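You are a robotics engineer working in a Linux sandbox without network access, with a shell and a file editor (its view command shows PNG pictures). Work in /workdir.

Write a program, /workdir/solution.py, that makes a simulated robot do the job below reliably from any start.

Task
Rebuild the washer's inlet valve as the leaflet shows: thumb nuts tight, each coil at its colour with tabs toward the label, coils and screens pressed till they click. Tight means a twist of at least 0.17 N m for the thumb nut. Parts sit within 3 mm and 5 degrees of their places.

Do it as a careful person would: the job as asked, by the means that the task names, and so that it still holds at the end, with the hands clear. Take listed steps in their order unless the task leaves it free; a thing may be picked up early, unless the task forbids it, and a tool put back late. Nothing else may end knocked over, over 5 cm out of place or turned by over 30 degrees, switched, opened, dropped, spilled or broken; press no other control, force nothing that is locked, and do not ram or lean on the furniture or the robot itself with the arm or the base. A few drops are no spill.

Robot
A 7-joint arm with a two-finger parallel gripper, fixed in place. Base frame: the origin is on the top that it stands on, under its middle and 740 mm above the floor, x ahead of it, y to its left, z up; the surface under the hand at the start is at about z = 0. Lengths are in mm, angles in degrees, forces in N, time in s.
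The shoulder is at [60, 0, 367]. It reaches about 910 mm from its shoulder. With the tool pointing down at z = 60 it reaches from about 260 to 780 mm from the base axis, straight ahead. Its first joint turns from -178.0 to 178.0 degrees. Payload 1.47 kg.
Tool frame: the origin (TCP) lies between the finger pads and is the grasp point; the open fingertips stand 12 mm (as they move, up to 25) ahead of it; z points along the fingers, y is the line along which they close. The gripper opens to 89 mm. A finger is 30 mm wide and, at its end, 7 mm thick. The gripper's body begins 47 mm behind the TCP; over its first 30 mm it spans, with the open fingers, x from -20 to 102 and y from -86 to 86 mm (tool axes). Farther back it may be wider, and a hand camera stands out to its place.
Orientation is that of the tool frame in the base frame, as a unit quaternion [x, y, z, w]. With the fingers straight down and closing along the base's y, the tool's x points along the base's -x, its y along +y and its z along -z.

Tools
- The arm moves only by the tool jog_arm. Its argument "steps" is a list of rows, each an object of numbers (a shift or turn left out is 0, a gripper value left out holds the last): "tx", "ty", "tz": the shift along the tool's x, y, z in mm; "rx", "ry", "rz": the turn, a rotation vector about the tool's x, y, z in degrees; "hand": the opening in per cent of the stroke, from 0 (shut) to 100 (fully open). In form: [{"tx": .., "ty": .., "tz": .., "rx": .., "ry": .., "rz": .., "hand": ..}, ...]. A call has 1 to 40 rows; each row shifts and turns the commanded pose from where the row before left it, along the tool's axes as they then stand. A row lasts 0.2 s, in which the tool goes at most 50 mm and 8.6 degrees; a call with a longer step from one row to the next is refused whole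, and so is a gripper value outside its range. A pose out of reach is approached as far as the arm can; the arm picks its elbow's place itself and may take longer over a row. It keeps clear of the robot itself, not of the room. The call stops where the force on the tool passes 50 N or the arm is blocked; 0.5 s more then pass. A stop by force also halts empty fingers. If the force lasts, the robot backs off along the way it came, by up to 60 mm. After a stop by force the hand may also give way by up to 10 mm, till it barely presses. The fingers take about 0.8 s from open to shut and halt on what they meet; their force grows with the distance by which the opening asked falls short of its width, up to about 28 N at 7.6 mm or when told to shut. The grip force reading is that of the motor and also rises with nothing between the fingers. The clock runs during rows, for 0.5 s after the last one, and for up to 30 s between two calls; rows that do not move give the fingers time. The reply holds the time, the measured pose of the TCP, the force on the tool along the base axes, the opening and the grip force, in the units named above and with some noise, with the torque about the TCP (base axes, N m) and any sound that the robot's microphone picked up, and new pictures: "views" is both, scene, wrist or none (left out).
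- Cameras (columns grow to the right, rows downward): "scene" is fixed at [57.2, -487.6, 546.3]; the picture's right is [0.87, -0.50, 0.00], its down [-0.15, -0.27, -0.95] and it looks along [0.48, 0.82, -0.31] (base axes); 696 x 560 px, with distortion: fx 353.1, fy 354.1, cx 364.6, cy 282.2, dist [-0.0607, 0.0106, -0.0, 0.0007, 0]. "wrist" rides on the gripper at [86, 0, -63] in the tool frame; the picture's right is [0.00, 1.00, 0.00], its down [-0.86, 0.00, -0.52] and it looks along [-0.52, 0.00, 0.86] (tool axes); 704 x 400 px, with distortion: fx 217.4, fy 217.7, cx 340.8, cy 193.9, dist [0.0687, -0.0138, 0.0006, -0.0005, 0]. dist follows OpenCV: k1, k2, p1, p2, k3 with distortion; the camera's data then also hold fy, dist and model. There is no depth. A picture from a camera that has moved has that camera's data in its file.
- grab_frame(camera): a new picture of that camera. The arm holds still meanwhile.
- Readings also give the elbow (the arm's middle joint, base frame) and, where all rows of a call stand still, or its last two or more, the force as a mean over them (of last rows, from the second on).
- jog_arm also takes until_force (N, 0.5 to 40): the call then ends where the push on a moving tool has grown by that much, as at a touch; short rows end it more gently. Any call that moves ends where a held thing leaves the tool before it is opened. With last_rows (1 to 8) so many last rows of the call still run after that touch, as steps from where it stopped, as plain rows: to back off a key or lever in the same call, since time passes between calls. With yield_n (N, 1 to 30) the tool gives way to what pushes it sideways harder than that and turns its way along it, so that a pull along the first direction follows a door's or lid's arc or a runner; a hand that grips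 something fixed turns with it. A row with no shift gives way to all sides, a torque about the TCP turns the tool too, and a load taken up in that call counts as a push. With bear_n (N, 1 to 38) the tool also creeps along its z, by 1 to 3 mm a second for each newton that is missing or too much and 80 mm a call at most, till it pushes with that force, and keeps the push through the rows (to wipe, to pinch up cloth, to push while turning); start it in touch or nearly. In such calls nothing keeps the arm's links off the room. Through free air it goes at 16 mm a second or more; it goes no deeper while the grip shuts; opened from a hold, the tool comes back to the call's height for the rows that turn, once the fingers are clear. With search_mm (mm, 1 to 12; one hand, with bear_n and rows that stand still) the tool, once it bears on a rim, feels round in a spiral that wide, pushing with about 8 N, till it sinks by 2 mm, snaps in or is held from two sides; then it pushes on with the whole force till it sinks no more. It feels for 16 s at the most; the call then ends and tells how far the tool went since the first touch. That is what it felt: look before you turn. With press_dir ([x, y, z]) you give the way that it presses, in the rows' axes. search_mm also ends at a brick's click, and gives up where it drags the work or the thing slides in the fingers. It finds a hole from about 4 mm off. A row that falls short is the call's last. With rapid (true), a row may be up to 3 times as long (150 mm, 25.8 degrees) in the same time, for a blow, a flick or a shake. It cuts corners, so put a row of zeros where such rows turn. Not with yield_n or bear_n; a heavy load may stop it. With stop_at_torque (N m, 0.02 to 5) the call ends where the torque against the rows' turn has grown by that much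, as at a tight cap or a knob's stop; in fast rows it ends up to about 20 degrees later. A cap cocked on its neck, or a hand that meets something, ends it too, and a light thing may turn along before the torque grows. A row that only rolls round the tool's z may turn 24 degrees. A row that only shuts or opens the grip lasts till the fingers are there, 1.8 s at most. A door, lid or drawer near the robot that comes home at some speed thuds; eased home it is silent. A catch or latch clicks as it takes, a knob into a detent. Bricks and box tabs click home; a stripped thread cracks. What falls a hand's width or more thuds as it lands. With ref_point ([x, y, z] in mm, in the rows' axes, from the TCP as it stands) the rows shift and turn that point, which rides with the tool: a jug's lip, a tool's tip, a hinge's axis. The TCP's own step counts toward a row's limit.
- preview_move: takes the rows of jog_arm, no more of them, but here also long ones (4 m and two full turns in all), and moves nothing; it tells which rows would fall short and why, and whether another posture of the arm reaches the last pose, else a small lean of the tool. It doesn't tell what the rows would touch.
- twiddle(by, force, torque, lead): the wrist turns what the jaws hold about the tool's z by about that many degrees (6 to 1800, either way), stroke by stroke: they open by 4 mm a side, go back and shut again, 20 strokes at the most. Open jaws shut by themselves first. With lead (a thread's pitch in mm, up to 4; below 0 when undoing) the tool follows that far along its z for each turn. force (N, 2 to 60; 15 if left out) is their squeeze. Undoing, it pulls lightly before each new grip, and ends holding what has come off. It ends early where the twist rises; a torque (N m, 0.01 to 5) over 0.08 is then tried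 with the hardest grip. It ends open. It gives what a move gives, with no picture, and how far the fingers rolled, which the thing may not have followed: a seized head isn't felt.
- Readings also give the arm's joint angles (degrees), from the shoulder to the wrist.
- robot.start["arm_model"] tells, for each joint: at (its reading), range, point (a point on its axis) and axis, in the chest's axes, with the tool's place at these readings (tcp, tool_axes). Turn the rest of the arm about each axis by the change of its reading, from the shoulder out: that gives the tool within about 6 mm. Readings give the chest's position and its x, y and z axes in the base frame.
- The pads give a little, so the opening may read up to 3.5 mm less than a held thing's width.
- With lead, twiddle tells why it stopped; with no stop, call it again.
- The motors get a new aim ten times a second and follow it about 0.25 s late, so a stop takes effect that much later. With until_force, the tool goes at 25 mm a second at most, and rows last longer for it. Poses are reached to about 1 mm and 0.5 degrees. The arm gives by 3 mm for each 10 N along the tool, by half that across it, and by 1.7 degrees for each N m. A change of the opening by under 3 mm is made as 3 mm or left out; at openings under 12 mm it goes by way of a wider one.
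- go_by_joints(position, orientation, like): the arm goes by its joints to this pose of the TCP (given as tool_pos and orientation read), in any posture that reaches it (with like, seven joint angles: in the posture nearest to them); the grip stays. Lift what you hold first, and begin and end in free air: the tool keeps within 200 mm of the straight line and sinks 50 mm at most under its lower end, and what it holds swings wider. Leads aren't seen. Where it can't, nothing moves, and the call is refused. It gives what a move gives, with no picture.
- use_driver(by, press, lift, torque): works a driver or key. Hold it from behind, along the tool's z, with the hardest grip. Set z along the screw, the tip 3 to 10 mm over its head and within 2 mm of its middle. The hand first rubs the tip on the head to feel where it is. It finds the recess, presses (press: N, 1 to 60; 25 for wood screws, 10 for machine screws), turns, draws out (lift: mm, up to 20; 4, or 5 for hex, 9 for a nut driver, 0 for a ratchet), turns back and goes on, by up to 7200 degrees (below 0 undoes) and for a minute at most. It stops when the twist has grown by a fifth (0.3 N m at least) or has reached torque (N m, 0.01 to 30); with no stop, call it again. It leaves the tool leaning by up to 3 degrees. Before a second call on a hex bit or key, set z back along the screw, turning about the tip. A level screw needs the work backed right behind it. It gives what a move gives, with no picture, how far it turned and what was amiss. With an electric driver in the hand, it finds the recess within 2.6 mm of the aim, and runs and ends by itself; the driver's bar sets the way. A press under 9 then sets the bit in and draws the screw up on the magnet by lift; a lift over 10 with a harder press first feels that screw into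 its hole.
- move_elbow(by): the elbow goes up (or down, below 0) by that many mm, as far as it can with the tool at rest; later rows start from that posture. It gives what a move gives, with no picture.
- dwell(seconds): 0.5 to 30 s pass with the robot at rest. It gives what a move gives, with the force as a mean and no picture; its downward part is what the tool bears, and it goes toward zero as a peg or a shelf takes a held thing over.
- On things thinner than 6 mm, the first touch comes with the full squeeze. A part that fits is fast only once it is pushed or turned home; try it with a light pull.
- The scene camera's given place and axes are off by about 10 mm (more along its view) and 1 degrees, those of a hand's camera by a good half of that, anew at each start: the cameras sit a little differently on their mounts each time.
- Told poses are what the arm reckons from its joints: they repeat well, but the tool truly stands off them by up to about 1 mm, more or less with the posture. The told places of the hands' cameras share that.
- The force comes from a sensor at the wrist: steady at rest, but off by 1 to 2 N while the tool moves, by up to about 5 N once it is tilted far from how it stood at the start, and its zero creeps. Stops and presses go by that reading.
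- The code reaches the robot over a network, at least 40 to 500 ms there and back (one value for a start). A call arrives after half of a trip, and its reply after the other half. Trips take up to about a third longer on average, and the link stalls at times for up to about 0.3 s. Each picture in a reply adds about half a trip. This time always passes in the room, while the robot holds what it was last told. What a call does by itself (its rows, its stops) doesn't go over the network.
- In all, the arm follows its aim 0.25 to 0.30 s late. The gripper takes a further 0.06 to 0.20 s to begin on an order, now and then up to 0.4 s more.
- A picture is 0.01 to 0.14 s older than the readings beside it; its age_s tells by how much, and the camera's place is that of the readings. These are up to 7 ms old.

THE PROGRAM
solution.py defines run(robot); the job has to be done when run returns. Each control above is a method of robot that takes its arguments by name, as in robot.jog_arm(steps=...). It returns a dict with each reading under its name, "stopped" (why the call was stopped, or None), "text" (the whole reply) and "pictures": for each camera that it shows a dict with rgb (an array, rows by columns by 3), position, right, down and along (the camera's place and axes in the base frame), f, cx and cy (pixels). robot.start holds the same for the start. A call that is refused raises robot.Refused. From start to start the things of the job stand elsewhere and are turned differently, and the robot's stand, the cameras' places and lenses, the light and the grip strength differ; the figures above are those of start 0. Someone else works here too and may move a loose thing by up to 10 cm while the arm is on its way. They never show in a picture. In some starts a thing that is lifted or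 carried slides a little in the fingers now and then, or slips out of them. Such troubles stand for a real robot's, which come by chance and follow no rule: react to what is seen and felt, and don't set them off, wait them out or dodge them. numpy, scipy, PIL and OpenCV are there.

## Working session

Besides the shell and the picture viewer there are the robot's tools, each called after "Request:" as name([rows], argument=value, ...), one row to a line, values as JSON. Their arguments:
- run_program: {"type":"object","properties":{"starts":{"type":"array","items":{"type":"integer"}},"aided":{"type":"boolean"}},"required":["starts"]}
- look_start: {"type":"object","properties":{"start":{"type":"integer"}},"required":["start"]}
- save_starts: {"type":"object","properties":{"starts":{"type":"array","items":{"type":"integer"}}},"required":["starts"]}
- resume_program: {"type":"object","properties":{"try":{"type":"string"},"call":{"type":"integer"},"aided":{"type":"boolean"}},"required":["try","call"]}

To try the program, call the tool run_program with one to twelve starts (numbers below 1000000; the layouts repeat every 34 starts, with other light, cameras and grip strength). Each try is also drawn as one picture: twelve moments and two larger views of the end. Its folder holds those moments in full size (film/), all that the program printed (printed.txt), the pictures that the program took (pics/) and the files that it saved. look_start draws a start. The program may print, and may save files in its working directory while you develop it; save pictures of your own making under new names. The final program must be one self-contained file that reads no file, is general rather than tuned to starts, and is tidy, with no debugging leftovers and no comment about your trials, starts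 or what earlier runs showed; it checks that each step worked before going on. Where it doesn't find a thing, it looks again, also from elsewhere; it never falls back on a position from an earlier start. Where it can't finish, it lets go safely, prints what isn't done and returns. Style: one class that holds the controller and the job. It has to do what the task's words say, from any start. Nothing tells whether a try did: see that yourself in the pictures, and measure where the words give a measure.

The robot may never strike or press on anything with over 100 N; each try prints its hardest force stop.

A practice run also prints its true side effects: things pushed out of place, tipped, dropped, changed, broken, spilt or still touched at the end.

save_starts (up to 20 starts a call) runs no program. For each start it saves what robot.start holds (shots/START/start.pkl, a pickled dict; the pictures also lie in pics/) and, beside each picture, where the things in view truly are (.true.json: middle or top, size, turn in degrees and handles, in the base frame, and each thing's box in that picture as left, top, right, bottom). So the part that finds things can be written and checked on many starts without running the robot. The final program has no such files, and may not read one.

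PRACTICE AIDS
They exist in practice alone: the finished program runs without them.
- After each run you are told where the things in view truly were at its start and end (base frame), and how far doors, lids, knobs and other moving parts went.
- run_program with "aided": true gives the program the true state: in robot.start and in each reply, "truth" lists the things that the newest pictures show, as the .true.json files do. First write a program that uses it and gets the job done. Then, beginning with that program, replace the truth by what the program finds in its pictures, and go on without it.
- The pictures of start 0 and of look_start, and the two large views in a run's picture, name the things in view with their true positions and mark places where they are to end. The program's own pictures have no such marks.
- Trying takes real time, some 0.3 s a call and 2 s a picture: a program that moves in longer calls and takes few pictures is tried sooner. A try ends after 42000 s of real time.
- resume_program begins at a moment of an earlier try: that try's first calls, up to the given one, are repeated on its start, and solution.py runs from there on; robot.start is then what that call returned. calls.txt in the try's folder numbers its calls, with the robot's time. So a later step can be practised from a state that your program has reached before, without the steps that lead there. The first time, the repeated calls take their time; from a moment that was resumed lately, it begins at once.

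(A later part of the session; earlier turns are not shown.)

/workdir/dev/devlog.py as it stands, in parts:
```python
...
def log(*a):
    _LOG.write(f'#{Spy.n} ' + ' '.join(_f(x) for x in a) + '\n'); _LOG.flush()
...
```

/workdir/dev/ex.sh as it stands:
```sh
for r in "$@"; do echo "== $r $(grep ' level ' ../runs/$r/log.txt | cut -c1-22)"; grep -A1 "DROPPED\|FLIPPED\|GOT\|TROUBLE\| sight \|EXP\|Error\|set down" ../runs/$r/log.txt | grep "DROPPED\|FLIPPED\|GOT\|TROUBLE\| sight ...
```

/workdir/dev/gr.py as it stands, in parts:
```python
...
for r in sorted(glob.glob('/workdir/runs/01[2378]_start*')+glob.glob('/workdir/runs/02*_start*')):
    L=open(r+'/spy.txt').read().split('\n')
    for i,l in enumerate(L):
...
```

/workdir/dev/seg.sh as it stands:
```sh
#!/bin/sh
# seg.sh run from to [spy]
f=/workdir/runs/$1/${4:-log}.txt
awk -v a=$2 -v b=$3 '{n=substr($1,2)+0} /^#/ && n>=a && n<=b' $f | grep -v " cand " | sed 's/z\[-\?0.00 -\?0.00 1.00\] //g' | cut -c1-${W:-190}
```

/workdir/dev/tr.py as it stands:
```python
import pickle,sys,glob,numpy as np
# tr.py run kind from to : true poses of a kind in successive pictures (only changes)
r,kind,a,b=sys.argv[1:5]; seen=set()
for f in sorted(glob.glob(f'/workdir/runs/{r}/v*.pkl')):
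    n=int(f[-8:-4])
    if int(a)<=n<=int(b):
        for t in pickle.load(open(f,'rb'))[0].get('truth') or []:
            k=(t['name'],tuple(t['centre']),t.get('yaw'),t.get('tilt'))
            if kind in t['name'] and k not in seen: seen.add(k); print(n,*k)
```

```bash
cd /workdir/dev && W=210 ./seg.sh 023_start168 62 100; W=250 ./seg.sh 023_start168 84 98 spy
```

```text
#62 label [215.13 218.26 207.45] {'red': array([0.88888889, 0.        , 0.        ]), 'yellow': array([0., 1., 0.]), 'blue': array([0., 0., 1.])}
#62 ===== diaphragm -40.00 16.96
#67 grip [292.50 75.70 28.08] -161.99 [0.00 0.00 -1.00]
#73 sight 0.92 <diaphragm [292.71 75.72 -0.36] t0 yaw-0.0> False
#75 sighted <diaphragm [293.21 75.88 0.41] t0 yaw-0.0>
#75       TRUE diaphragm [293.0, 76.0, 6.0] y0.0 t0 [0.0, 13.0]
#77 sighted <diaphragm [293.06 75.90 0.17] t0 yaw-0.0>
#77       TRUE diaphragm [293.0, 76.0, 6.0] y0.0 t0 [0.0, 13.0]
#80 touched <diaphragm [292.95 75.83 0.06] t0 yaw-0.0>
#86 held (0.48, [0.15 0.00 -0.00], [-0.00 -0.01 -0.00]) (0.48, [-6.83 -0.10 6.90], [-0.00 -2.35 -0.00]) 0.46
#86       TRUE diaphragm [423.0, 50.0, 108.0] y1.0 t0 [102.0, 115.0]
#86 valve 0.79 [-0.02 0.05 -0.00] -0.02
#88 held (0.37, [0.24 0.02 -0.00], [-0.00 -0.02 -0.00]) (0.41, [-6.92 -0.07 5.78], [-0.00 -6.20 -0.00]) 0.34
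#88       TRUE diaphragm [424.0, 50.0, 58.0] y1.0 t0 [52.0, 65.0]
#88 valve 0.75 [0.20 -0.11 -0.00] -0.02
#90 lower [1.16 0.17 6.02] (-1.40, -0.40, 4.70) None
#90 height 6.02
#92 lower [0.46 -0.13 5.12] (-0.50, 0.10, 1.00) None
#92 height 5.12
#94 lower [-1.64 -0.33 3.52] (2.20, 1.40, 0.80) None
#94 height 3.52
#98 seat diaphragm 0.82 (0.75, 0.84) 0.88 0.66
#98       TRUE diaphragm [423.0, 50.0, 41.0] y1.0 t0 [35.0, 48.0]
#98 ===== diaphragm 0.00 24.62
#98 grip [239.78 76.87 28.94] -156.88 [-0.10 -0.04 -0.99]
#84 170.0 go_by_joints p=[423.41 49.75 144.64] -> [422.6, 50.3, 144.5] F[-0.1, 0.5, 0.4] T[-0.07, -0.02, -0.01] w11.5 g27.5   J[12.8, 1.8, -4.8, 150.5, 0.6, 27.5, -11.9]
#85 171.2 jog_arm n=1 tz=13.56 -> [422.8, 50.3, 131.0] F[0.0, 0.0, 1.2] T[0.0, 0.0, -0.01] w11.5 g27.9  
#86 173.2 jog_arm views=wrist n=1 -> [423.2, 49.5, 131.1] F[0.0, 0.3, 1.1] T[-0.05, 0.0, -0.01] w11.5 g27.9  
#87 176.6 jog_arm until_force=6 n=11 tx=-0.2 ty=-0.1 tz=51.0 -> [423.9, 49.8, 80.4] F[-0.4, 0.0, 0.4] T[0.0, -0.07, -0.01] w11.5 g28.5  
#88 177.7 jog_arm views=wrist n=1 -> [423.8, 49.8, 80.5] F[-0.2, 0.4, 0.4] T[-0.05, -0.05, -0.01] w11.5 g27.9  
#89 179.1 jog_arm until_force=6 n=1 tx=0.16 ty=0.15 -> [423.8, 49.8, 80.5] F[-0.3, 0.0, 0.4] T[0.0, -0.06, -0.01] w11.5 g27.6  
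#90 182.7 jog_arm until_force=4 n=14 tx=-0.08 ty=-0.01 tz=21.0 -> [424.8, 49.9, 69.1] F[-1.4, -0.4, 4.7] T[0.06, -0.09, -0.01] w11.5 g27.8 stopped in row 12: the force on the tool passed its limit at 69 N (the readings are from after the stop); the c
#91 184.4 jog_arm until_force=6 n=4 tx=0.59 ty=0.37 tz=-5.98 -> [424.2, 49.6, 75.0] F[-0.2, -0.3, 0.6] T[0.05, -0.03, -0.02] w11.5 g27.6  {'stops so far': '1, the hardest at 69 N'}
#92 186.7 jog_arm until_force=4 n=11 tx=-0.1 tz=16.0 rx=-0.07 ry=-0.24 -> [424.1, 49.6, 68.2] F[-0.5, 0.1, 1.0] T[0.0, -0.06, 0.0] w11.5 g27.9 stopped in row 7: force {'stops so far': '1, the hardest at 69 N'}
#93 188.4 jog_arm until_force=6 n=4 tx=-3.34 ty=-1.2 tz=-6.91 -> [421.2, 49.5, 75.7] F[-0.4, 0.1, 0.5] T[-0.02, -0.06, -0.01] w11.5 g27.6  {'stops so far': '1, the hardest at 69 N'}
#94 190.9 jog_arm until_force=4 n=11 tx=-0.1 tz=16.0 rx=-0.07 ry=-0.24 -> [422.0, 49.4, 66.6] F[2.2, 1.4, 0.8] T[0.01, -0.05, -0.02] w11.5 g27.9 stopped in row 8: force {'stops so far': '1, the hardest at 69 N'}
#95 192.2 jog_arm n=1 hand=25 -> [420.6, 49.7, 66.9] F[-0.3, 0.0, 1.0] T[0.0, -0.05, -0.01] w22.0 g0.0  {'stops so far': '1, the hardest at 69 N'}
#96 194.6 jog_arm until_force=7 n=7 tz=-30.0 -> [420.4, 49.3, 97.0] F[0.3, 0.0, 0.7] T[0.0, 0.04, -0.01] w22.0 g0.1  {'stops so far': '1, the hardest at 69 N'}
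#97 195.9 jog_arm n=1 hand=31 -> [420.3, 49.4, 97.0] F[0.1, 0.0, 0.8] T[0.0, 0.0, -0.01] w28.1 g0.1  {'stops so far': '1, the hardest at 69 N'}
#98 197.0 jog_arm views=wrist n=1 -> [420.3, 49.4, 97.0] F[0.2, 0.3, 0.6] T[-0.03, 0.03, -0.02] w28.1 g0.0  {'stops so far': '1, the hardest at 69 N'}
```

```bash
cd /workdir/dev && grep "passed its limit" ../runs/0*_start*/spy.txt | sed 's/..\/runs\///; s/\/spy.txt//; s/the force on the tool passed its limit at//; s/(the readings.*//; s/ T\[[^]]*\]//' | cut -c1-200; ls -d ../runs/0*_start*/ | wc -l
```

```text
012_start45:#93 181.8 jog_arm bear_n=6 search_mm=3 press_dir=[-0.0036028174032093096, -0.007686010460179861, 0.9999639718259679] n=3 -> [357.9, 332.3, 64.9] F[0.1, 0.3, -0.6] w11.5 g21.3 stopped in ro
013_start103:#82 175.8 jog_arm bear_n=6 search_mm=3 press_dir=[0.0505822561927248, -0.0009604225859378129, 0.998719436552083] n=3 -> [419.4, 145.3, 71.7] F[-0.4, 0.0, -0.4] w11.6 g22.2 stopped in row 
013_start103:#142 265.8 jog_arm n=1 hand=3 -> [157.4, 114.6, 39.5] F[2.3, 0.0, 5.1] w2.8 g0.0 stopped in row 1:  50 N 
017_start102:#577 1398.4 jog_arm n=8 tz=146.23 -> [238.5, 626.1, 261.9] F[-2.6, -0.3, 2.2] w88.1 g0.0 stopped in row 8:  52 N 
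017_start102:#578 1399.8 go_by_joints p=[219.86 619.65 215.03] -> [241.7, 626.4, 261.2] F[-2.9, 1.7, 2.2] w88.1 g0.0  52 N 
017_start102:#580 1402.3 go_by_joints p=[71.73 295.14 180.70] -> [107.3, 423.3, 262.2] F[-2.0, 0.2, 0.3] w88.8 g0.1  71 N 
017_start102:#581 1403.5 go_by_joints p=[47.15 331.11 140.70] -> [86.9, 415.7, 249.1] F[-4.5, -0.2, 8.3] w84.9 g0.0  81 N 
017_start102:#582 1404.9 go_by_joints p=[89.39 303.33 143.22] -> [94.1, 404.6, 244.5] F[-5.0, -2.5, 11.7] w83.3 g0.1  61 N 
017_start102:#583 1406.1 go_by_joints p=[93.36 343.43 140.70] -> [99.4, 409.7, 240.5] F[-7.8, -1.0, 17.7] w81.2 g0.2  151 N 
017_start102:#584 1407.9 go_by_joints p=[94.27 265.53 145.69] -> [93.9, 396.0, 245.5] F[-4.9, -3.4, 12.1] w82.3 g0.0  69 N 
017_start102:#585 1409.2 go_by_joints p=[65.97 294.48 143.22] -> [84.6, 380.0, 224.5] F[-2.2, 4.7, -0.4] w88.8 g0.1  92 N 
017_start102:#586 1410.5 go_by_joints p=[37.80 323.29 140.70] -> [60.2, 386.2, 215.2] F[-2.7, 4.3, -0.3] w88.3 g0.0  85 N 
017_start102:#587 1412.8 go_by_joints p=[77.81 268.24 145.69] -> [85.1, 365.6, 217.1] F[-3.2, 3.8, -1.3] w88.1 g0.1  66 N 
017_start102:#588 1414.2 go_by_joints p=[111.23 291.08 143.22] -> [95.1, 369.9, 223.6] F[-1.2, 3.2, -1.1] w88.3 g0.1  67 N 
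017_start102:#589 1415.5 go_by_joints p=[144.49 313.81 140.70] -> [113.5, 382.1, 229.0] F[-1.5, 7.1, 6.4] w88.8 g1.6  69 N 
017_start102:#593 1425.2 go_by_joints p=[255.41 -56.78 140.70] -> [188.8, 278.1, 217.9] F[-3.8, 0.9, -4.4] w88.3 g0.1  77 N 
017_start111:#440 1117.9 go_by_joints p=[206.47 343.62 232.27] -> [217.0, 352.0, 256.4] F[-0.7, -2.4, -4.6] w37.4 g0.0  68 N 
017_start111:#441 1120.3 go_by_joints p=[246.07 427.71 225.87] -> [238.2, 420.9, 232.9] F[-0.3, 0.1, 0.4] w37.4 g0.0  567 N 
018_start123:#658 1397.2 jog_arm until_force=7 n=7 tz=-34.0 -> [647.0, -229.4, 65.7] F[-0.1, -0.1, 0.3] w28.0 g0.0 stopped in row 7:  50 N 
020_start117:#325 595.7 jog_arm until_force=4 n=11 tz=16.0 -> [246.5, -393.8, 70.2] F[-0.8, 0.0, 1.2] w11.7 g22.1 stopped in row 8:  50 N 
023_start163:#380 895.3 jog_arm until_force=20 n=12 tz=17.0 rz=0.08 -> [395.5, 364.5, 69.8] F[-0.5, 0.6, 0.4] w24.8 g20.9 stopped in row 11:  50 N 
023_start168:#90 182.7 jog_arm until_force=4 n=14 tx=-0.08 ty=-0.01 tz=21.0 -> [424.8, 49.9, 69.1] F[-1.4, -0.4, 4.7] w11.5 g27.8 stopped in row 12:  69 N 
76
```

```bash
cd /workdir/dev && cat > pr.py <<'EOF'
import re,glob,sys
for d in sorted(glob.glob('../runs/0*_start*')):
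    if int(d.split('/')[-1][:3])<int(sys.argv[1]): continue
    try: L=open(d+'/log.txt').read().split('\n'); S={l.split()[0]:l for l in open(d+'/spy.txt') if l[0]=='#'}
    except: continue
    kind=None; out=[]
    for l in L:
        m=re.match(r'#\d+ ===== (\w+ ?[a-z]*)',l)
        if m: kind=m.group(1).strip(); 
        if m and sys.argv[2] in kind: out.append('|')
        m=re.match(r'(#\d+) press (\d+) \[(\S+) (\S+) (\S+)\] \(.*\) (.*)',l)
        if m and sys.argv[2] in kind:
            s=S[m.group(1)]; w=re.search(r' w([\d.]+) g([\d.]+)',s); r=re.search(r'row (\d+)',s)
            out.append(f"{m.group(2)}:z{float(m.group(5)):.1f} w{w.group(1)} r{r and r.group(1)}{'*' if m.group(6)!='None' else ''}")
    if out: print(d[8:],' '.join(out))
EOF
python3 pr.py 17 screen; grep -h " seat screen" ../runs/02[03]_start*/log.txt | cut -d' ' -f4-8 | sort | awk '{printf "%s; ", $0}'
```

```text
017_start102 | |
017_start103 | |
017_start106 | |
017_start107 | |
017_start109 | |
017_start110 | |
017_start111 | |
017_start120 | |
018_start111 | 20:z1.1 w18.4 r12 30:z-0.0 w17.6 r11* |
018_start121 | 20:z0.3 w18.9 r12* | 20:z0.4 w18.4 r11*
018_start122 | 20:z1.7 w18.3 r11 30:z-0.7 w25.7 r12* | 20:z0.5 w18.3 r12*
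018_start123 | 20:z1.4 w16.0 r11 30:z0.1 w16.4 r11* | 20:z0.1 w18.3 r12*
018_start124 | 20:z0.5 w18.3 r12* | 20:z1.5 w16.0 r12 30:z-0.3 w19.9 r11*
020_start112 | 20:z1.6 w18.4 r12 30:z-0.7 w24.9 r12* | 20:z1.9 w16.3 r11 30:z0.9 w16.0 r11*
020_start113 | 20:z0.5 w18.4 r11* | 20:z1.5 w18.7 r12 30:z0.5 w18.7 r11*
020_start114 | 20:z1.7 w18.5 r11 30:z0.3 w16.8 r12* | 20:z1.6 w18.5 r12 30:z0.5 w20.6 r11*
020_start115 | 20:z1.7 w18.8 r11 30:z0.4 w22.0 r10* | 20:z0.6 w18.8 r12*
020_start116 | 20:z1.4 w18.8 r11 30:z0.3 w21.7 r10* | 20:z1.4 w18.8 r12 30:z0.3 w16.0 r11*
020_start119 | 20:z0.7 w18.8 r12 30:z-0.4 w17.6 r11* | 20:z0.8 w18.4 r12 30:z-0.5 w20.4 r11*
023_start159 | 20:z1.4 w19.2 r12 30:z0.5 w16.0 r11* | 20:z1.2 w18.4 r11 30:z0.3 w18.1 r10*
023_start160 | 20:z1.4 w18.8 r11 30:z0.2 w20.8 r10* | 20:z0.3 w18.5 r12*
023_start161 | 20:z0.6 w18.8 r11* | 20:z0.5 w18.3 r12*
023_start163 | 20:z1.2 w15.5 r12 30:z-2.8 w24.8 r11 40:z-2.8 w24.8 r11 20:z-2.8 w24.8 r11 30:z-2.8 w24.8 r9 40:z-2.8 w24.8 r11 | 20:z1.1 w18.5 r12 30:z-1.7 w23.5 r11*
023_start164 | | 20:z0.6 w18.9 r11* | 20:z1.5 w18.5 r11 30:z-1.2 w25.9 r10*
023_start165 | 20:z1.3 w18.5 r11 30:z0.3 w21.2 r10* | 20:z1.3 w18.5 r12 30:z0.8 w16.0 r11*
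023_start166 | 20:z0.2 w18.3 r12* | 20:z0.2 w18.3 r12*
023_start167 | 20:z1.7 w18.5 r12 30:z0.4 w16.3 r12* | 20:z1.6 w18.5 r12 30:z-0.0 w21.8 r11*
023_start168 | 20:z1.3 w18.4 r11 30:z0.1 w20.5 r9* | 20:z1.2 w18.7 r11 30:z0.7 w15.8 r10*
0.37 (0.00, 0.83) 1.22 1.68; 0.64 (0.38) 1.82 1.40; 0.66 (0.56, 0.94) 1.93 1.11; 0.67 (0.50, 1.00) 1.08 1.20; 0.68 (0.38) 1.99 1.77; 0.69 (0.69, 0.94) 1.25 1.27; 0.70 (0.81, 1.00) 0.86 2.01; 0.70 (1.00, 0.83) 1.56 1.54; 0.71 (0.81, 0.94) 0.21 1.29; 0.71 (0.88) 0.48 0.78; 0.71 (0.88, 0.89) 0.84 1.67; 0.71 (0.94) 1.04 1.78; 0.71 (1.00) 0.73 0.29; 0.72 (1.00) 0.34 0.98; 0.74 (0.75, 0.95) 0.44 1.63; 0.75 (0.75, 1.00) 0.28 1.33; 0.75 (0.88) 1.34 0.39; 0.75 (0.88, 1.00) 0.53 0.74; 0.75 (0.94) 1.01 1.46; 0.76 (0.88) 1.22 1.36; 0.76 (0.88, 0.94) 0.95 1.12; 0.77 (0.81, 0.94) 0.36 1.51; 0.77 (0.88) 0.94 0.94; 0.78 (0.88) 0.79 0.40; 0.78 (0.88, 0.83) 0.54 1.49; 0.78 (0.94) 0.79 0.93; 0.78 (1.00, 1.00) 1.31 0.47; 0.79 (0.56, 1.00) 0.79 2.06; 0.79 (0.94, 1.00) 1.34 0.96; 0.80 (0.88, 0.94) 0.98 0.50; 
```

```bash
cd /workdir/dev && python3 pr.py 20 coil | cut -c1-220; for k in diaphragm "guide tube" "retainer plate" "thumb nut" "[a-z]* coil"; do echo "-- $k"; grep -h " seat $k" ../runs/02[03]_start*/log.txt ../runs/018_start*/log.txt| sed "s/.* seat $k //" | sort | head -12 | awk '{printf "%s; ", $0}'; echo;  grep -h " seat $k" ../runs/02[03]_start*/log.txt ../runs/018_start*/log.txt| sed "s/.* seat $k //" | sort -k2 | head -8 | awk '{printf "%s; ", $0}'; echo; done
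```

```text
020_start112 | 20:z2.2 w14.4 r12 30:z0.9 w15.6 rNone 40:z0.0 w17.7 rNone* | 20:z2.0 w14.4 r12 30:z0.8 w14.4 r12* | 20:z1.1 w14.8 r12*
020_start113 | 20:z1.9 w14.4 r12 30:z0.6 w14.4 r12* | 20:z1.9 w14.4 r12 30:z0.8 w14.8 r12* | 20:z1.5 w14.4 r12 30:z0.8 w14.4 r12*
020_start114 | 20:z1.1 w14.3 r12* | 20:z2.3 w14.3 r12 30:z0.9 w14.3 r12* | 20:z2.1 w14.3 r12 30:z1.0 w14.3 r12*
020_start115 | 20:z1.2 w14.4 r12* | 20:z0.9 w14.8 r12* | | 20:z1.9 w14.4 r12 30:z0.6 w14.8 r12*
020_start116 | 20:z1.8 w14.4 r11 30:z0.6 w14.8 r12* | 20:z1.9 w14.4 r12 30:z0.5 w14.4 r12* | 20:z1.7 w14.4 r11 30:z0.5 w14.4 r12*
020_start119 | 20:z0.2 w14.4 r12* | 20:z0.0 w14.4 r12* | 20:z1.2 w14.4 r12 30:z0.1 w14.4 r11*
023_start159 | 20:z1.7 w14.4 r12 30:z1.7 w14.4 r12 40:z0.6 w14.8 r14* | 20:z1.6 w14.4 r12 30:z0.6 w14.4 r12* | 20:z1.7 w14.4 r12 30:z0.7 w14.4 r12*
023_start160 | 20:z1.6 w14.5 r12 30:z0.6 w14.5 r12* | 20:z1.5 w14.5 r12 30:z0.4 w14.5 r12* | 20:z1.7 w14.5 r12 30:z0.7 w14.5 r12*
023_start161 | 20:z0.7 w14.4 r12* | 20:z2.1 w14.4 r12 30:z0.5 w14.8 r12* | 20:z0.7 w14.4 r12*
023_start163 | 20:z0.3 w14.5 r12* | 20:z1.7 w14.5 r12 30:z0.2 w14.5 r12* | 20:z0.5 w14.5 r12*
023_start164 | 20:z1.9 w14.3 r12 30:z0.0 w15.7 rNone* | 20:z1.8 w14.7 r12 30:z0.6 w10.8 r12* | 20:z1.8 w14.7 r12 30:z0.7 w14.0 r12*
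023_start165 | 20:z1.7 w14.4 r12 30:z0.4 w14.4 r12* | 20:z1.7 w14.4 r12 30:z-0.1 w15.6 rNone* | 20:z1.7 w14.4 r12 30:z-0.1 w16.0 rNone*
023_start166 | 20:z0.5 w14.4 r12* | 20:z0.3 w14.4 r12* | 20:z0.5 w14.4 r12*
023_start167 | 20:z0.7 w14.8 r12* | 20:z0.7 w14.4 r12* | 20:z1.9 w14.4 r12 30:z0.7 w14.4 r12*
023_start168 | 20:z1.7 w14.4 r11 30:z0.4 w14.8 r12* | 20:z1.7 w14.4 r11 30:z0.5 w14.4 r12* | 20:z0.7 w14.4 r12*
-- diaphragm
0.55 (0.60, 0.84) 0.72 0.64; 0.62 (0.60, 0.89) 0.76 2.20; 0.62 (0.69, 0.74) 0.82 3.04; 0.71 (0.75, 0.63) 0.76 0.76; 0.72 (0.75, 0.63) 0.82 1.22; 0.73 (0.69, 0.68) 0.88 2.30; 0.73 (0.69, 0.79) 1.00 1.23; 0.73 (0.69, 0.84) 0.98 0.22; 0.74 (0.56, 0.84) 0.42 0.86; 0.74 (0.69, 0.63) 0.60 0.67; 0.74 (0.69, 0.89) 0.28 0.87; 0.74 (0.69, 0.89) 0.43 1.13; 
0.77 (0.56, 0.83) 0.45 0.48; 0.80 (0.56, 0.83) 0.58 1.07; 0.79 (0.56, 0.83) 0.75 0.13; 0.74 (0.56, 0.84) 0.42 0.86; 0.80 (0.56, 0.89) 0.34 1.06; 0.79 (0.56, 0.89) 0.58 0.95; 0.82 (0.56, 0.89) 0.73 0.80; 0.55 (0.60, 0.84) 0.72 0.64; 
-- guide tube
0.33 (1.00, 1.00, 1.00) 0.76 0.20; 0.42 (0.86, 1.00, 1.00) 0.86 0.15; 0.42 (1.00, 1.00, 1.00) 0.76 0.75; 0.43 (0.93, 1.00, 1.00) 0.94 0.25; 0.43 (1.00, 1.00, 1.00) 0.58 0.27; 0.44 (1.00, 1.00, 1.00) 0.67 0.28; 0.45 (1.00, 1.00, 0.95) 0.88 0.23; 0.45 (1.00, 1.00, 1.00) 0.45 0.49; 0.45 (1.00, 1.00, 1.00) 0.95 0.18; 0.45 (1.00, 1.00, 1.00) 1.19 1.40; 0.46 (0.88, 1.00, 1.00) 0.59 0.47; 0.46 (1.00, 1.00, 1.00) 0.85 0.78; 
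0.52 (0.77, 0.71, 1.00) 0.64 0.20; 0.52 (0.86, 0.93, 1.00) 0.56 0.13; 0.55 (0.86, 0.93, 1.00) 0.91 0.18; 0.42 (0.86, 1.00, 1.00) 0.86 0.15; 0.58 (0.86, 1.00, 1.00) 0.90 0.49; 0.52 (0.86, 1.00, 1.00) 1.48 0.44; 0.46 (0.88, 1.00, 1.00) 0.59 0.47; 0.48 (0.93, 1.00, 1.00) 0.58 0.15; 
-- retainer plate
0.60 [] 0.91 2.87; 0.62 [] 0.34 1.89; 0.63 [] 0.71 5.08; 0.66 [] 1.25 1.33; 0.66 [] 1.25 2.06; 0.68 [] 0.62 3.40; 0.68 [] 0.93 3.68; 0.70 [] 0.34 3.88; 0.71 [] 0.61 4.91; 0.71 [] 0.63 1.17; 0.71 [] 0.84 5.04; 0.71 [] 2.34 4.61; 
0.62 [] 0.34 1.89; 0.70 [] 0.34 3.88; 0.74 [] 0.45 1.66; 0.76 [] 0.54 4.35; 0.71 [] 0.61 4.91; 0.68 [] 0.62 3.40; 0.71 [] 0.63 1.17; 0.75 [] 0.65 3.86; 
-- thumb nut
-0.01 (0.28) 0.91 0.29; -0.14 (0.61) 0.28 0.12; 0.09 (0.22) 0.72 0.40; 0.12 (0.24) 0.90 0.07; 0.40 (0.83) 1.10 1.15; 0.61 (1.00) 0.87 0.23; 0.61 (1.00) 0.87 1.12; 0.62 (0.94) 0.67 1.86; 0.62 (1.00) 0.24 0.89; 0.62 (1.00) 0.36 0.95; 0.62 (1.00) 0.41 0.03; 0.62 (1.00) 0.68 1.97; 
0.09 (0.22) 0.72 0.40; 0.12 (0.24) 0.90 0.07; -0.01 (0.28) 0.91 0.29; -0.14 (0.61) 0.28 0.12; 0.40 (0.83) 1.10 1.15; 0.71 (0.84) 0.77 1.22; 0.74 (0.94) 0.34 0.75; 0.73 (0.94) 0.65 1.19; 
-- [a-z]* coil
0.64 (1.00, 0.63) 1.31 0.77; 0.68 (1.00, 0.62) 1.18 0.74; 0.69 (0.93, 0.62) 0.78 0.75; 0.69 (1.00, 0.65) 1.39 2.03; 0.70 (0.86, 0.65) 0.74 0.86; 0.70 (0.93, 0.62) 0.61 1.02; 0.70 (1.00, 0.62) 1.24 1.22; 0.70 (1.00, 0.65) 1.00 1.72; 0.71 (0.93, 0.65) 0.79 0.91; 0.71 (1.00, 0.53) 0.26 2.17; 0.71 (1.00, 0.62) 1.53 0.95; 0.71 (1.00, 0.65) 0.89 1.06; 
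0.74 (0.71, 0.58) 0.90 1.10; 0.80 (0.71, 0.63) 0.42 0.21; 0.72 (0.71, 0.63) 0.95 0.72; 0.79 (0.71, 0.63) 1.16 0.88; 0.72 (0.86, 0.62) 0.83 0.53; 0.79 (0.86, 0.62) 1.00 1.11; 0.76 (0.86, 0.63) 0.57 1.43; 0.81 (0.86, 0.63) 0.64 0.64; 
```

```bash
cd /workdir/dev && W=170 ./seg.sh 023_start162 94 200; grep cand ../runs/023_start162/log.txt | sed -n '9,50p' | cut -c1-100; W=200 ./seg.sh 023_start162 108 118 spy
```

```text
#94 seat diaphragm 0.71 (0.75, 0.63) 0.76 0.76
#94       TRUE diaphragm [572.0, -23.0, 40.0] y154.0 t0 [34.0, 47.0]
#94 ===== diaphragm 0.00 24.74
#94 grip [724.96 -208.31 27.58] -197.40 [0.00 0.00 -1.00]
#101 sight 0.78 <diaphragm [725.05 -208.22 -0.86] t0 yaw-0.0> False
#103 sighted <diaphragm [724.91 -208.09 -1.26] t0 yaw-0.0>
#103       TRUE diaphragm [725.0, -209.0, 5.0] y136.0 t0 [-1.0, 12.0]
#105 sighted <diaphragm [725.01 -208.19 -1.08] t0 yaw0.0>
#105       TRUE diaphragm [725.0, -209.0, 5.0] y136.0 t0 [-1.0, 12.0]
#108 touched <diaphragm [725.77 -208.32 -0.24] t0 yaw0.0>
#114 held (0.58, [-0.36 0.01 -0.00], [-0.00 0.01 0.00]) (0.61, [-3.63 -0.04 3.50], [-0.00 1.04 -0.00]) 0.52
#114       TRUE diaphragm [544.0, -52.0, 108.0] y153.0 t0 [102.0, 115.0]
#114 valve 0.68 [-0.12 -0.05 -0.00] 0.09
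#117 TROUBLE the diaphragm isn't in the fingers
#118 ===== diaphragm 0.00 25.59
#122 grip [768.03 -247.76 30.18] -199.29 [0.20 -0.07 -0.98]
#128 sight 0.78 <diaphragm [764.60 -246.68 -0.86] t0 yaw0.0> False
#130 sighted <diaphragm [764.39 -246.44 -1.55] t0 yaw0.0>
#130       TRUE diaphragm [764.0, -247.0, 5.0] y136.0 t0 [-1.0, 12.0]
#132 sighted <diaphragm [764.69 -246.72 -0.76] t0 yaw0.0>
#132       TRUE diaphragm [764.0, -247.0, 5.0] y136.0 t0 [-1.0, 12.0]
#135 touched <diaphragm [765.03 -246.55 -0.53] t0 yaw0.0>
#141 held (0.65, [0.00 0.00 0.00], [0.00 0.00 0.00]) (0.68, [-3.73 0.02 3.27], [-0.00 -1.34 -0.00]) 0.65
#141       TRUE diaphragm [544.0, -51.0, 108.0] y153.0 t0 [102.0, 115.0]
#141 valve 0.65 [-0.06 -0.25 -0.00] -0.09
#143 held (0.59, [0.12 0.00 0.00], [-0.00 0.00 -0.00]) (0.64, [-4.33 -0.04 3.76], [-0.00 -1.18 -0.00]) 0.59
#143       TRUE diaphragm [544.0, -51.0, 57.0] y153.0 t0 [51.0, 64.0]
#143 valve 0.64 [0.05 0.38 -0.00] -0.00
#145 lower [0.50 0.25 2.13] (0.30, 0.10, 0.50) None
#145 height 2.13
#149 seat diaphragm 0.72 (0.75, 0.63) 0.82 1.22
#149       TRUE diaphragm [545.0, -51.0, 40.0] y152.0 t0 [34.0, 47.0]
#149 ===== diaphragm 40.00 32.71
#159 grip [280.97 -61.23 29.66] -99.86 [-0.08 -0.43 -0.90]
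#165 sight 0.28 <diaphragm [268.96 -54.45 11.23] t126 yaw119.1> False
#165 TROUBLE the diaphragm isn't where it was
#166 ===== diaphragm 40.00 61.61
#171 TROUBLE the hand can't get at the diaphragm
#172 ===== diaphragm 40.00 73.41
#176 grip [337.52 -91.27 29.31] -122.60 [-0.27 -0.42 -0.87]
#182 sight 0.31 <diaphragm [334.60 -89.84 11.23] t126 yaw39.9> False
#182 TROUBLE the diaphragm isn't where it was
#183 ===== diaphragm 40.00 85.45
#190 grip [285.67 -64.53 30.14] -76.83 [0.11 -0.49 -0.87]
#196 sight 0.26 <diaphragm [290.47 -76.83 11.06] t126 yaw149.5> False
#196 TROUBLE the diaphragm isn't where it was
#197 ===== diaphragm 40.00 104.38
#67    cand 0.63 <guide tube [647.07 -209.79 -0.86] t0 yaw-0.0>
#67    cand 0.60 <guide tube [686.86 -247.99 -0.86] t0 yaw0.0>
#67    cand 0.46 <screen [670.27 -308.67 -0.86] t0 yaw-0.0>
#122    cand 0.61 <yellow coil [422.52 69.52 -0.86] t0 yaw-140.4>
#122    cand 0.74 <guide tube [647.79 -210.12 -0.86] t0 yaw0.0>
#153    cand 0.68 <yellow coil [422.16 70.20 -0.86] t0 yaw127.6>
#153    cand 0.69 <guide tube [648.08 -210.76 -0.86] t0 yaw-0.0>
#155    cand 0.77 <guide tube [647.77 -210.19 -0.86] t0 yaw-0.0>
#157    cand 0.40 <diaphragm [277.37 -72.86 11.07] t126 yaw-29.6>
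#159    cand 0.71 <retainer plate [270.05 86.97 7.14] t0 yaw127.5>
#159    cand 0.61 <diaphragm [279.05 -72.28 11.13] t127 yaw-100.0>
#159    cand 0.45 <diaphragm [162.05 -122.17 10.96] t126 yaw-10.0>
#159    cand 0.42 <thumb nut [414.39 48.13 -0.86] t0 yaw-0.0>
#159    cand 0.41 <guide tube [338.23 -17.85 -0.86] t0 yaw0.0>
#171    cand 0.77 <blue coil [382.35 122.08 -0.86] t0 yaw126.7>
#171    cand 0.67 <retainer plate [295.10 55.77 7.14] t0 yaw127.2>
#171    cand 0.86 <thumb nut [359.70 61.02 -0.86] t0 yaw-0.0>
#171    cand 0.79 <thumb nut [317.44 116.50 -0.86] t0 yaw-0.0>
#171    cand 0.46 <thumb nut [420.71 66.10 -0.86] t0 yaw-0.0>
#176    cand 0.70 <red coil [343.33 172.90 -0.86] t0 yaw127.5>
#176    cand 0.66 <blue coil [382.56 121.72 -0.86] t0 yaw126.9>
#176    cand 0.55 <yellow coil [421.62 70.26 -0.86] t0 yaw126.8>
#176    cand 0.75 <thumb nut [317.55 116.21 -0.86] t0 yaw-0.0>
#176    cand 0.73 <thumb nut [359.66 60.78 -0.86] t0 yaw0.0>
#176    cand 0.40 <retainer plate [319.63 23.91 7.14] t0 yaw128.5>
#176    cand 0.47 <diaphragm [332.73 -98.76 11.04] t178 yaw180.0>
#188    cand 0.69 <yellow coil [421.66 70.10 -0.86] t0 yaw127.5>
#188    cand 0.68 <retainer plate [294.87 55.39 7.14] t0 yaw127.1>
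#188    cand 0.87 <thumb nut [359.62 60.75 -0.86] t0 yaw-0.0>
#188    cand 0.80 <thumb nut [317.30 116.28 -0.86] t0 yaw0.0>
#190    cand 0.75 <retainer plate [294.55 55.13 7.14] t0 yaw126.4>
#190    cand 0.74 <thumb nut [359.85 60.30 -0.86] t0 yaw0.0>
#190    cand 0.55 <diaphragm [288.05 -74.68 11.07] t126 yaw-78.2>
#202    cand 0.75 <retainer plate [294.40 55.35 7.14] t0 yaw126.7>
#202    cand 0.66 <yellow coil [420.49 69.22 -0.86] t0 yaw127.2>
#202    cand 0.61 <blue coil [381.37 120.54 -0.86] t0 yaw127.3>
#202    cand 0.72 <thumb nut [359.21 60.34 -0.86] t0 yaw0.0>
#205    cand 0.75 <retainer plate [295.11 55.44 7.14] t0 yaw126.9>
#205    cand 0.79 <thumb nut [359.67 60.52 -0.86] t0 yaw0.0>
#205    cand 0.77 <thumb nut [317.55 115.85 -0.86] t0 yaw-0.0>
#209    cand 0.60 <retainer plate [294.02 54.85 7.14] t0 yaw126.5>
#209    cand 0.69 <thumb nut [359.93 60.37 -0.86] t0 yaw0.0>
#108 176.3 jog_arm until_force=3 n=10 tz=7.0 -> [725.1, -208.5, 28.2] F[0.0, -0.1, 0.9] T[0.03, 0.05, 0.01] w16.3 g0.0 stopped in row 6: force 
#109 177.5 jog_arm n=1 hand=3 -> [725.1, -208.4, 28.2] F[0.3, -0.1, 0.2] T[0.02, 0.04, 0.01] w11.2 g22.3  
#110 179.2 jog_arm until_force=7 n=5 tz=-20.0 -> [725.0, -208.4, 47.6] F[0.2, -0.4, 0.0] T[0.06, 0.03, 0.01] w11.2 g22.4  
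#111 180.8 jog_arm n=4 tz=-95.94 -> [725.0, -209.0, 144.3] F[0.2, -0.2, 0.3] T[0.04, 0.01, 0.02] w11.2 g22.6  
#112 182.9 go_by_joints p=[544.16 -51.00 144.14] -> [544.4, -51.2, 144.3] F[0.3, -0.1, 0.1] T[0.02, 0.04, 0.01] w11.2 g22.5   J[-6.5, 19.9, 0.5, 124.5, -0.4, 35.6, -5.1]
#113 183.8 jog_arm n=1 tz=13.56 -> [544.5, -51.4, 130.8] F[0.0, 0.0, 0.1] T[0.02, 0.0, 0.01] w11.2 g23.1  
#114 184.6 jog_arm views=wrist n=1 -> [544.4, -51.4, 131.0] F[0.2, -0.1, 0.2] T[0.02, 0.02, 0.02] w11.2 g22.5  
#115 186.4 jog_arm until_force=6 n=11 tx=-0.12 ty=0.05 tz=51.0 -> [544.3, -51.1, 107.4] F[0.4, -0.1, 0.2] T[0.03, 0.05, 0.01] w2.5 g0.0 stopped in row 6: the held thing left the tool; the commanded po
#116 187.6 jog_arm n=1 hand=25 -> [544.1, -51.1, 107.2] F[0.4, -0.1, 0.2] T[0.01, 0.05, 0.01] w22.4 g0.0  
#117 189.4 jog_arm until_force=7 n=6 tz=-30.0 -> [544.8, -51.4, 138.1] F[0.3, -0.2, -0.1] T[0.04, 0.04, 0.0] w22.4 g0.1  
#118 190.3 jog_arm views=wrist n=1 -> [544.8, -51.4, 137.8] F[0.3, -0.2, 0.1] T[0.03, 0.03, 0.0] w22.4 g0.1  
```

```bash
cd /workdir/dev && cat show.py; ls ../runs/023_start162/*.pkl | sed 's/.*v0//; s/.pkl//' | tr '\n' ' '; python3 tr.py 023_start162 diaphragm 114 122
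```

```text
exec(open('/workdir/dev/off.py').read())
# show.py out run:call[,call..] ...   (centre crop around the TCP)
out=sys.argv[1]; ims=[]; half=int(os.environ.get('H',70)); sc=int(os.environ.get('S',3))
for a in sys.argv[2:]:
    r,cs=a.split(':')
    for c in cs.split(','):
        v=load(f'/workdir/runs/{r}/v{int(c):04d}.pkl')
        if half:
            u=project(v,(v.tp+v.tR[:,2]*float(os.environ.get('D',30)))[None])[0]
            im=draw(v,[],sc,np.r_[u-half,u+half]).copy()
        else: im=draw(v,[],sc).copy()
        cv2.putText(im,f'{r[-3:]}:{c}',(4,14),0,.5,(0,255,255),1); ims.append(im)
tile(ims,int(os.environ.get('C',3)),out)
../runs/023_start162/truth0 003 005 007 009 011 013 015 017 019 021 023 025 027 030 034 038 042 046 050 055 062 065 067 073 075 077 086 088 094 101 103 105 114 118 122 128 130 132 141 143 149 153 155 157 159 165 166 171 172 176 182 183 188 190 196 197 202 205 209 212 214 216 219 222 224 228 229 232 238 239 243 249 250 255 258 262 266 270 273 279 280 114 diaphragm (764.0, -247.0, 5.0) 136.0 0
114 diaphragm (544.0, -52.0, 108.0) 153.0 0
114 diaphragm (572.0, -23.0, 40.0) 154.0 0
114 diaphragm tray (687.0, -248.0, -2.0) 136.0 0
118 diaphragm (583.0, -94.0, 16.0) 118.0 126
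```

View /workdir/runs/023_start162/film.png

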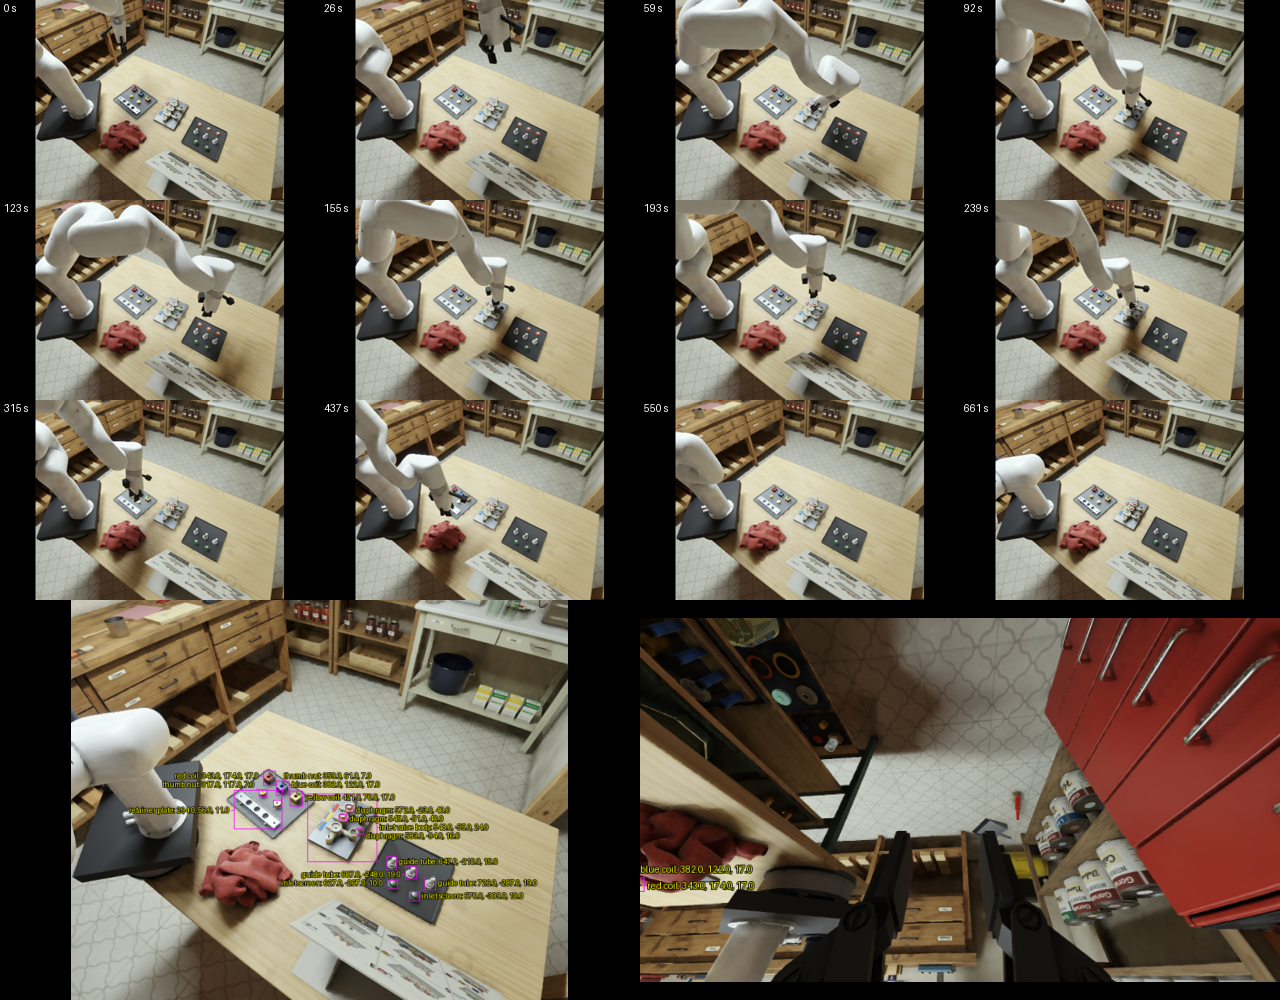

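```bash
cd /workdir/dev && cat off.py; H=100 S=3 D=110 C=2 python3 show.py /tmp/a.png 023_start162:118,122,153,155
```

```text
import pickle,glob,time,sys,os
for f in ("p1_geom.py","p2_find.py"):
    if os.path.exists('/workdir/dev/'+f): exec(open('/workdir/dev/'+f).read())
np.set_printoptions(precision=2,suppress=True,linewidth=170)
def load(f,mount=None,g=None):
    rep,st=pickle.load(open(f,'rb')); m=st['mount'] if mount is None else mount
    v=make_view(rep['pictures']['wrist'],m,st.get('gains',np.ones(3)) if g is None else g); v.rep=rep; v.st=st; v.raw=rep['pictures']['wrist']['rgb']
    v.tp=np.array(rep['tool_pos'],float); v.tR=Rotation.from_quat(rep['orientation']).as_matrix()
    v.cover=[(hand_shape(rep['gripper_width']),v.tp,v.tR)]
    return v
def true_things(T):
    z0=[t for t in T if t['name']=='inlet valve body'][0]['foot_top_z'][0]; out=[]
    for t in T:
        k=t['name'].replace('inlet screen','screen')
        if k in SHAPES: out.append(Thing(k,np.r_[t['centre'][:2],z0+(13 if 'plate' in k else 5)],turn(Z*t['yaw'])))
    return out
def draw(v,things,sc=2,box=None):
    im=cv2.resize(np.ascontiguousarray(v.raw[:,:,::-1]),None,fx=sc,fy=sc,interpolation=cv2.INTER_CUBIC)
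    for i,t in enumerate(things):
        for p in project(v,seen_edges(v,t)[0]): cv2.circle(im,tuple(np.round((p+.5)*sc-.5).astype(int)),0 if sc<3 else 1,[(255,0,255),(0,255,0),(255,255,0)][i%3],-1)
    if box is not None: x0,y0,x1,y1=(np.maximum(box,0)*sc).astype(int); im=im[y0:y1,x0:x1]
    return im
def tile(ims,cols,out):
    H=max(i.shape[0] for i in ims);W=max(i.shape[1] for i in ims); rows=(len(ims)+cols-1)//cols
    M=np.zeros((H*rows,W*cols,3),np.uint8)
    for k,i in enumerate(ims): M[k//cols*H:k//cols*H+i.shape[0],k%cols*W:k%cols*W+i.shape[1]]=i
    cv2.imwrite(out,M)
S9=(1,2,3,5,6,11,12,30)
def run9(s):
    fs=sorted(glob.glob(f'/workdir/runs/009_start{s}/v*.pkl')); st=pickle.load(open(fs[-1],'rb'))[1]
    return [load(f,st['mount']) for f in fs],pickle.load(open(f'/workdir/runs/009_start{s}/truth0.pkl','rb')),st
def held_of(v):
    return placed(Thing(*v.st['held']),v.tp,v.tR)
def crop(v,things,sc=4,half=40,over=True):
    u=project(v,middle_of(things[0])[None])[0]
    return draw(v,things if over else [],sc,np.r_[u-half,u+half])
```

View /tmp/a.png

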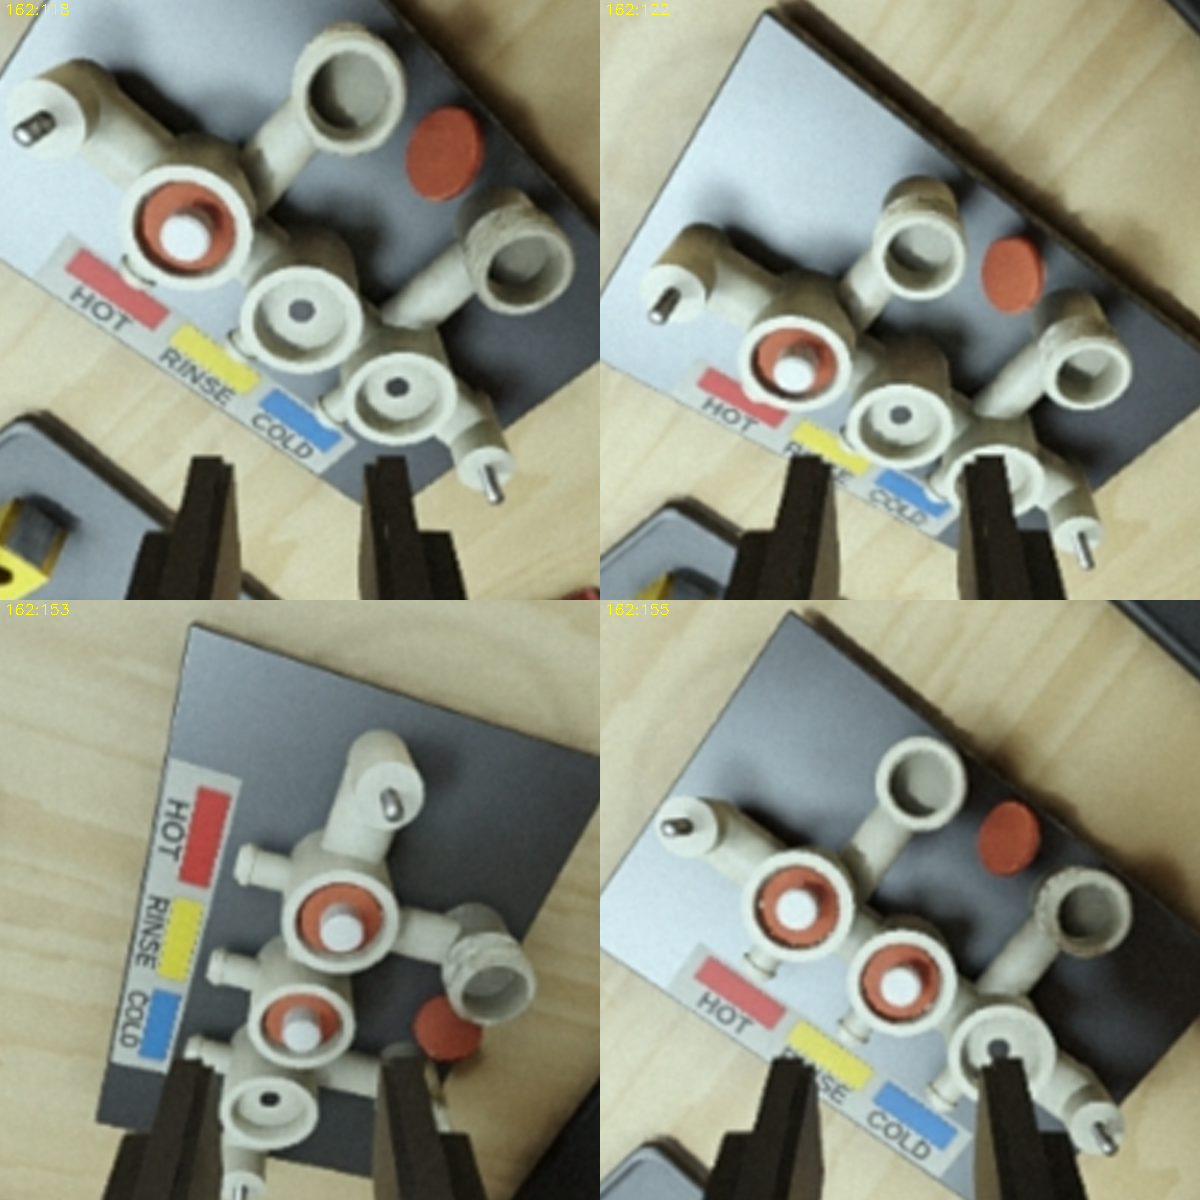

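```bash
cd /workdir/dev && grep "left the tool" ../runs/0*_start*/spy.txt | sed 's/..\/runs\///; s/\/spy.txt//; s/: the held thing.*//; s/ F\[[^]]*\] T\[[^]]*\]//' | cut -c1-160; grep -c "=====" ../runs/0*_start*/log.txt | awk -F: '{n+=$2} END {print n, "picks"}'; grep -h "isn't in the fingers" ../runs/0*_start*/printed.txt | sort | uniq -c
```

```text
013_start103:#164 301.1 jog_arm until_force=6 n=10 tx=-18.3 tz=-41.11 -> [153.1, 110.8, 48.5] w4.0 g0.2 stopped in row 3
013_start104:#526 1127.8 jog_arm views=wrist n=1 -> [766.3, 34.5, 56.8] w19.2 g0.3 stopped in row 1
013_start107:#255 401.7 jog_arm n=4 tz=-91.21 -> [673.5, 380.8, 147.6] w24.8 g0.0 stopped in row 4
017_start102:#428 1061.0 jog_arm until_force=7 n=7 tz=-34.0 -> [783.2, 211.0, 64.2] w19.1 g0.1 stopped in row 7
017_start102:#545 1284.5 jog_arm n=3 tz=-77.57 -> [731.9, 211.7, 139.6] w18.4 g0.0 stopped in row 3
018_start102:#433 950.5 jog_arm n=4 tz=-92.48 -> [742.9, 254.9, 139.2] w13.6 g0.1 stopped in row 4
018_start122:#368 779.0 jog_arm until_force=7 n=4 tz=-20.0 -> [272.9, -115.1, 58.9] w13.9 g0.0 stopped in row 4
018_start123:#92 154.6 jog_arm until_force=7 n=7 tz=-34.0 -> [718.4, -313.3, 64.9] w19.2 g0.0 stopped in row 6
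018_start123:#387 781.4 jog_arm n=4 tz=-91.29 -> [726.6, -253.3, 149.1] w13.6 g0.5 stopped in row 4
018_start123:#407 823.4 jog_arm n=4 tz=-95.1 -> [721.0, -264.1, 148.0] w13.6 g0.2 stopped in row 4
019_start121:#137 238.3 jog_arm n=3 tz=-76.81 -> [661.4, -252.5, 142.7] w18.4 g0.0 stopped in row 3
019_start122:#140 254.5 jog_arm n=3 tz=-76.08 -> [338.1, -244.5, 151.0] w18.3 g0.1 stopped in row 3
020_start112:#413 1092.7 jog_arm n=3 tx=-1.55 ty=-0.45 tz=-10.05 rz=-0.03 -> [473.5, 181.4, 78.7] w18.8 g0.0 stopped in row 3
020_start112:#449 1163.8 jog_arm n=6 tz=-30.0 -> [496.4, 262.8, 96.1] w11.6 g0.9 stopped in row 1
020_start116:#417 960.4 jog_arm n=3 tz=-10.66 rz=-0.12 -> [445.0, 195.1, 79.5] w18.8 g0.0 stopped in row 3
020_start118:#263 491.2 jog_arm n=4 tz=-91.72 -> [751.8, 191.8, 149.7] w14.1 g0.0 stopped in row 4
023_start162:#115 186.4 jog_arm until_force=6 n=11 tx=-0.12 ty=0.05 tz=51.0 -> [544.3, -51.1, 107.4] w2.5 g0.0 stopped in row 6
023_start163:#427 971.2 jog_arm n=3 tz=-12.73 rz=-0.05 -> [403.1, 301.1, 80.1] w18.8 g0.1 stopped in row 2
023_start165:#537 1232.8 jog_arm n=6 tz=-26.0 -> [597.7, 17.8, 101.3] w14.8 g0.8 stopped in row 3
665 picks
      1 Trouble: the diaphragm isn't in the fingers.
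      1 Trouble: the guide tube isn't in the fingers.
      7 Trouble: the thumb nut isn't in the fingers.
      1 Trouble: the yellow coil isn't in the fingers.
```

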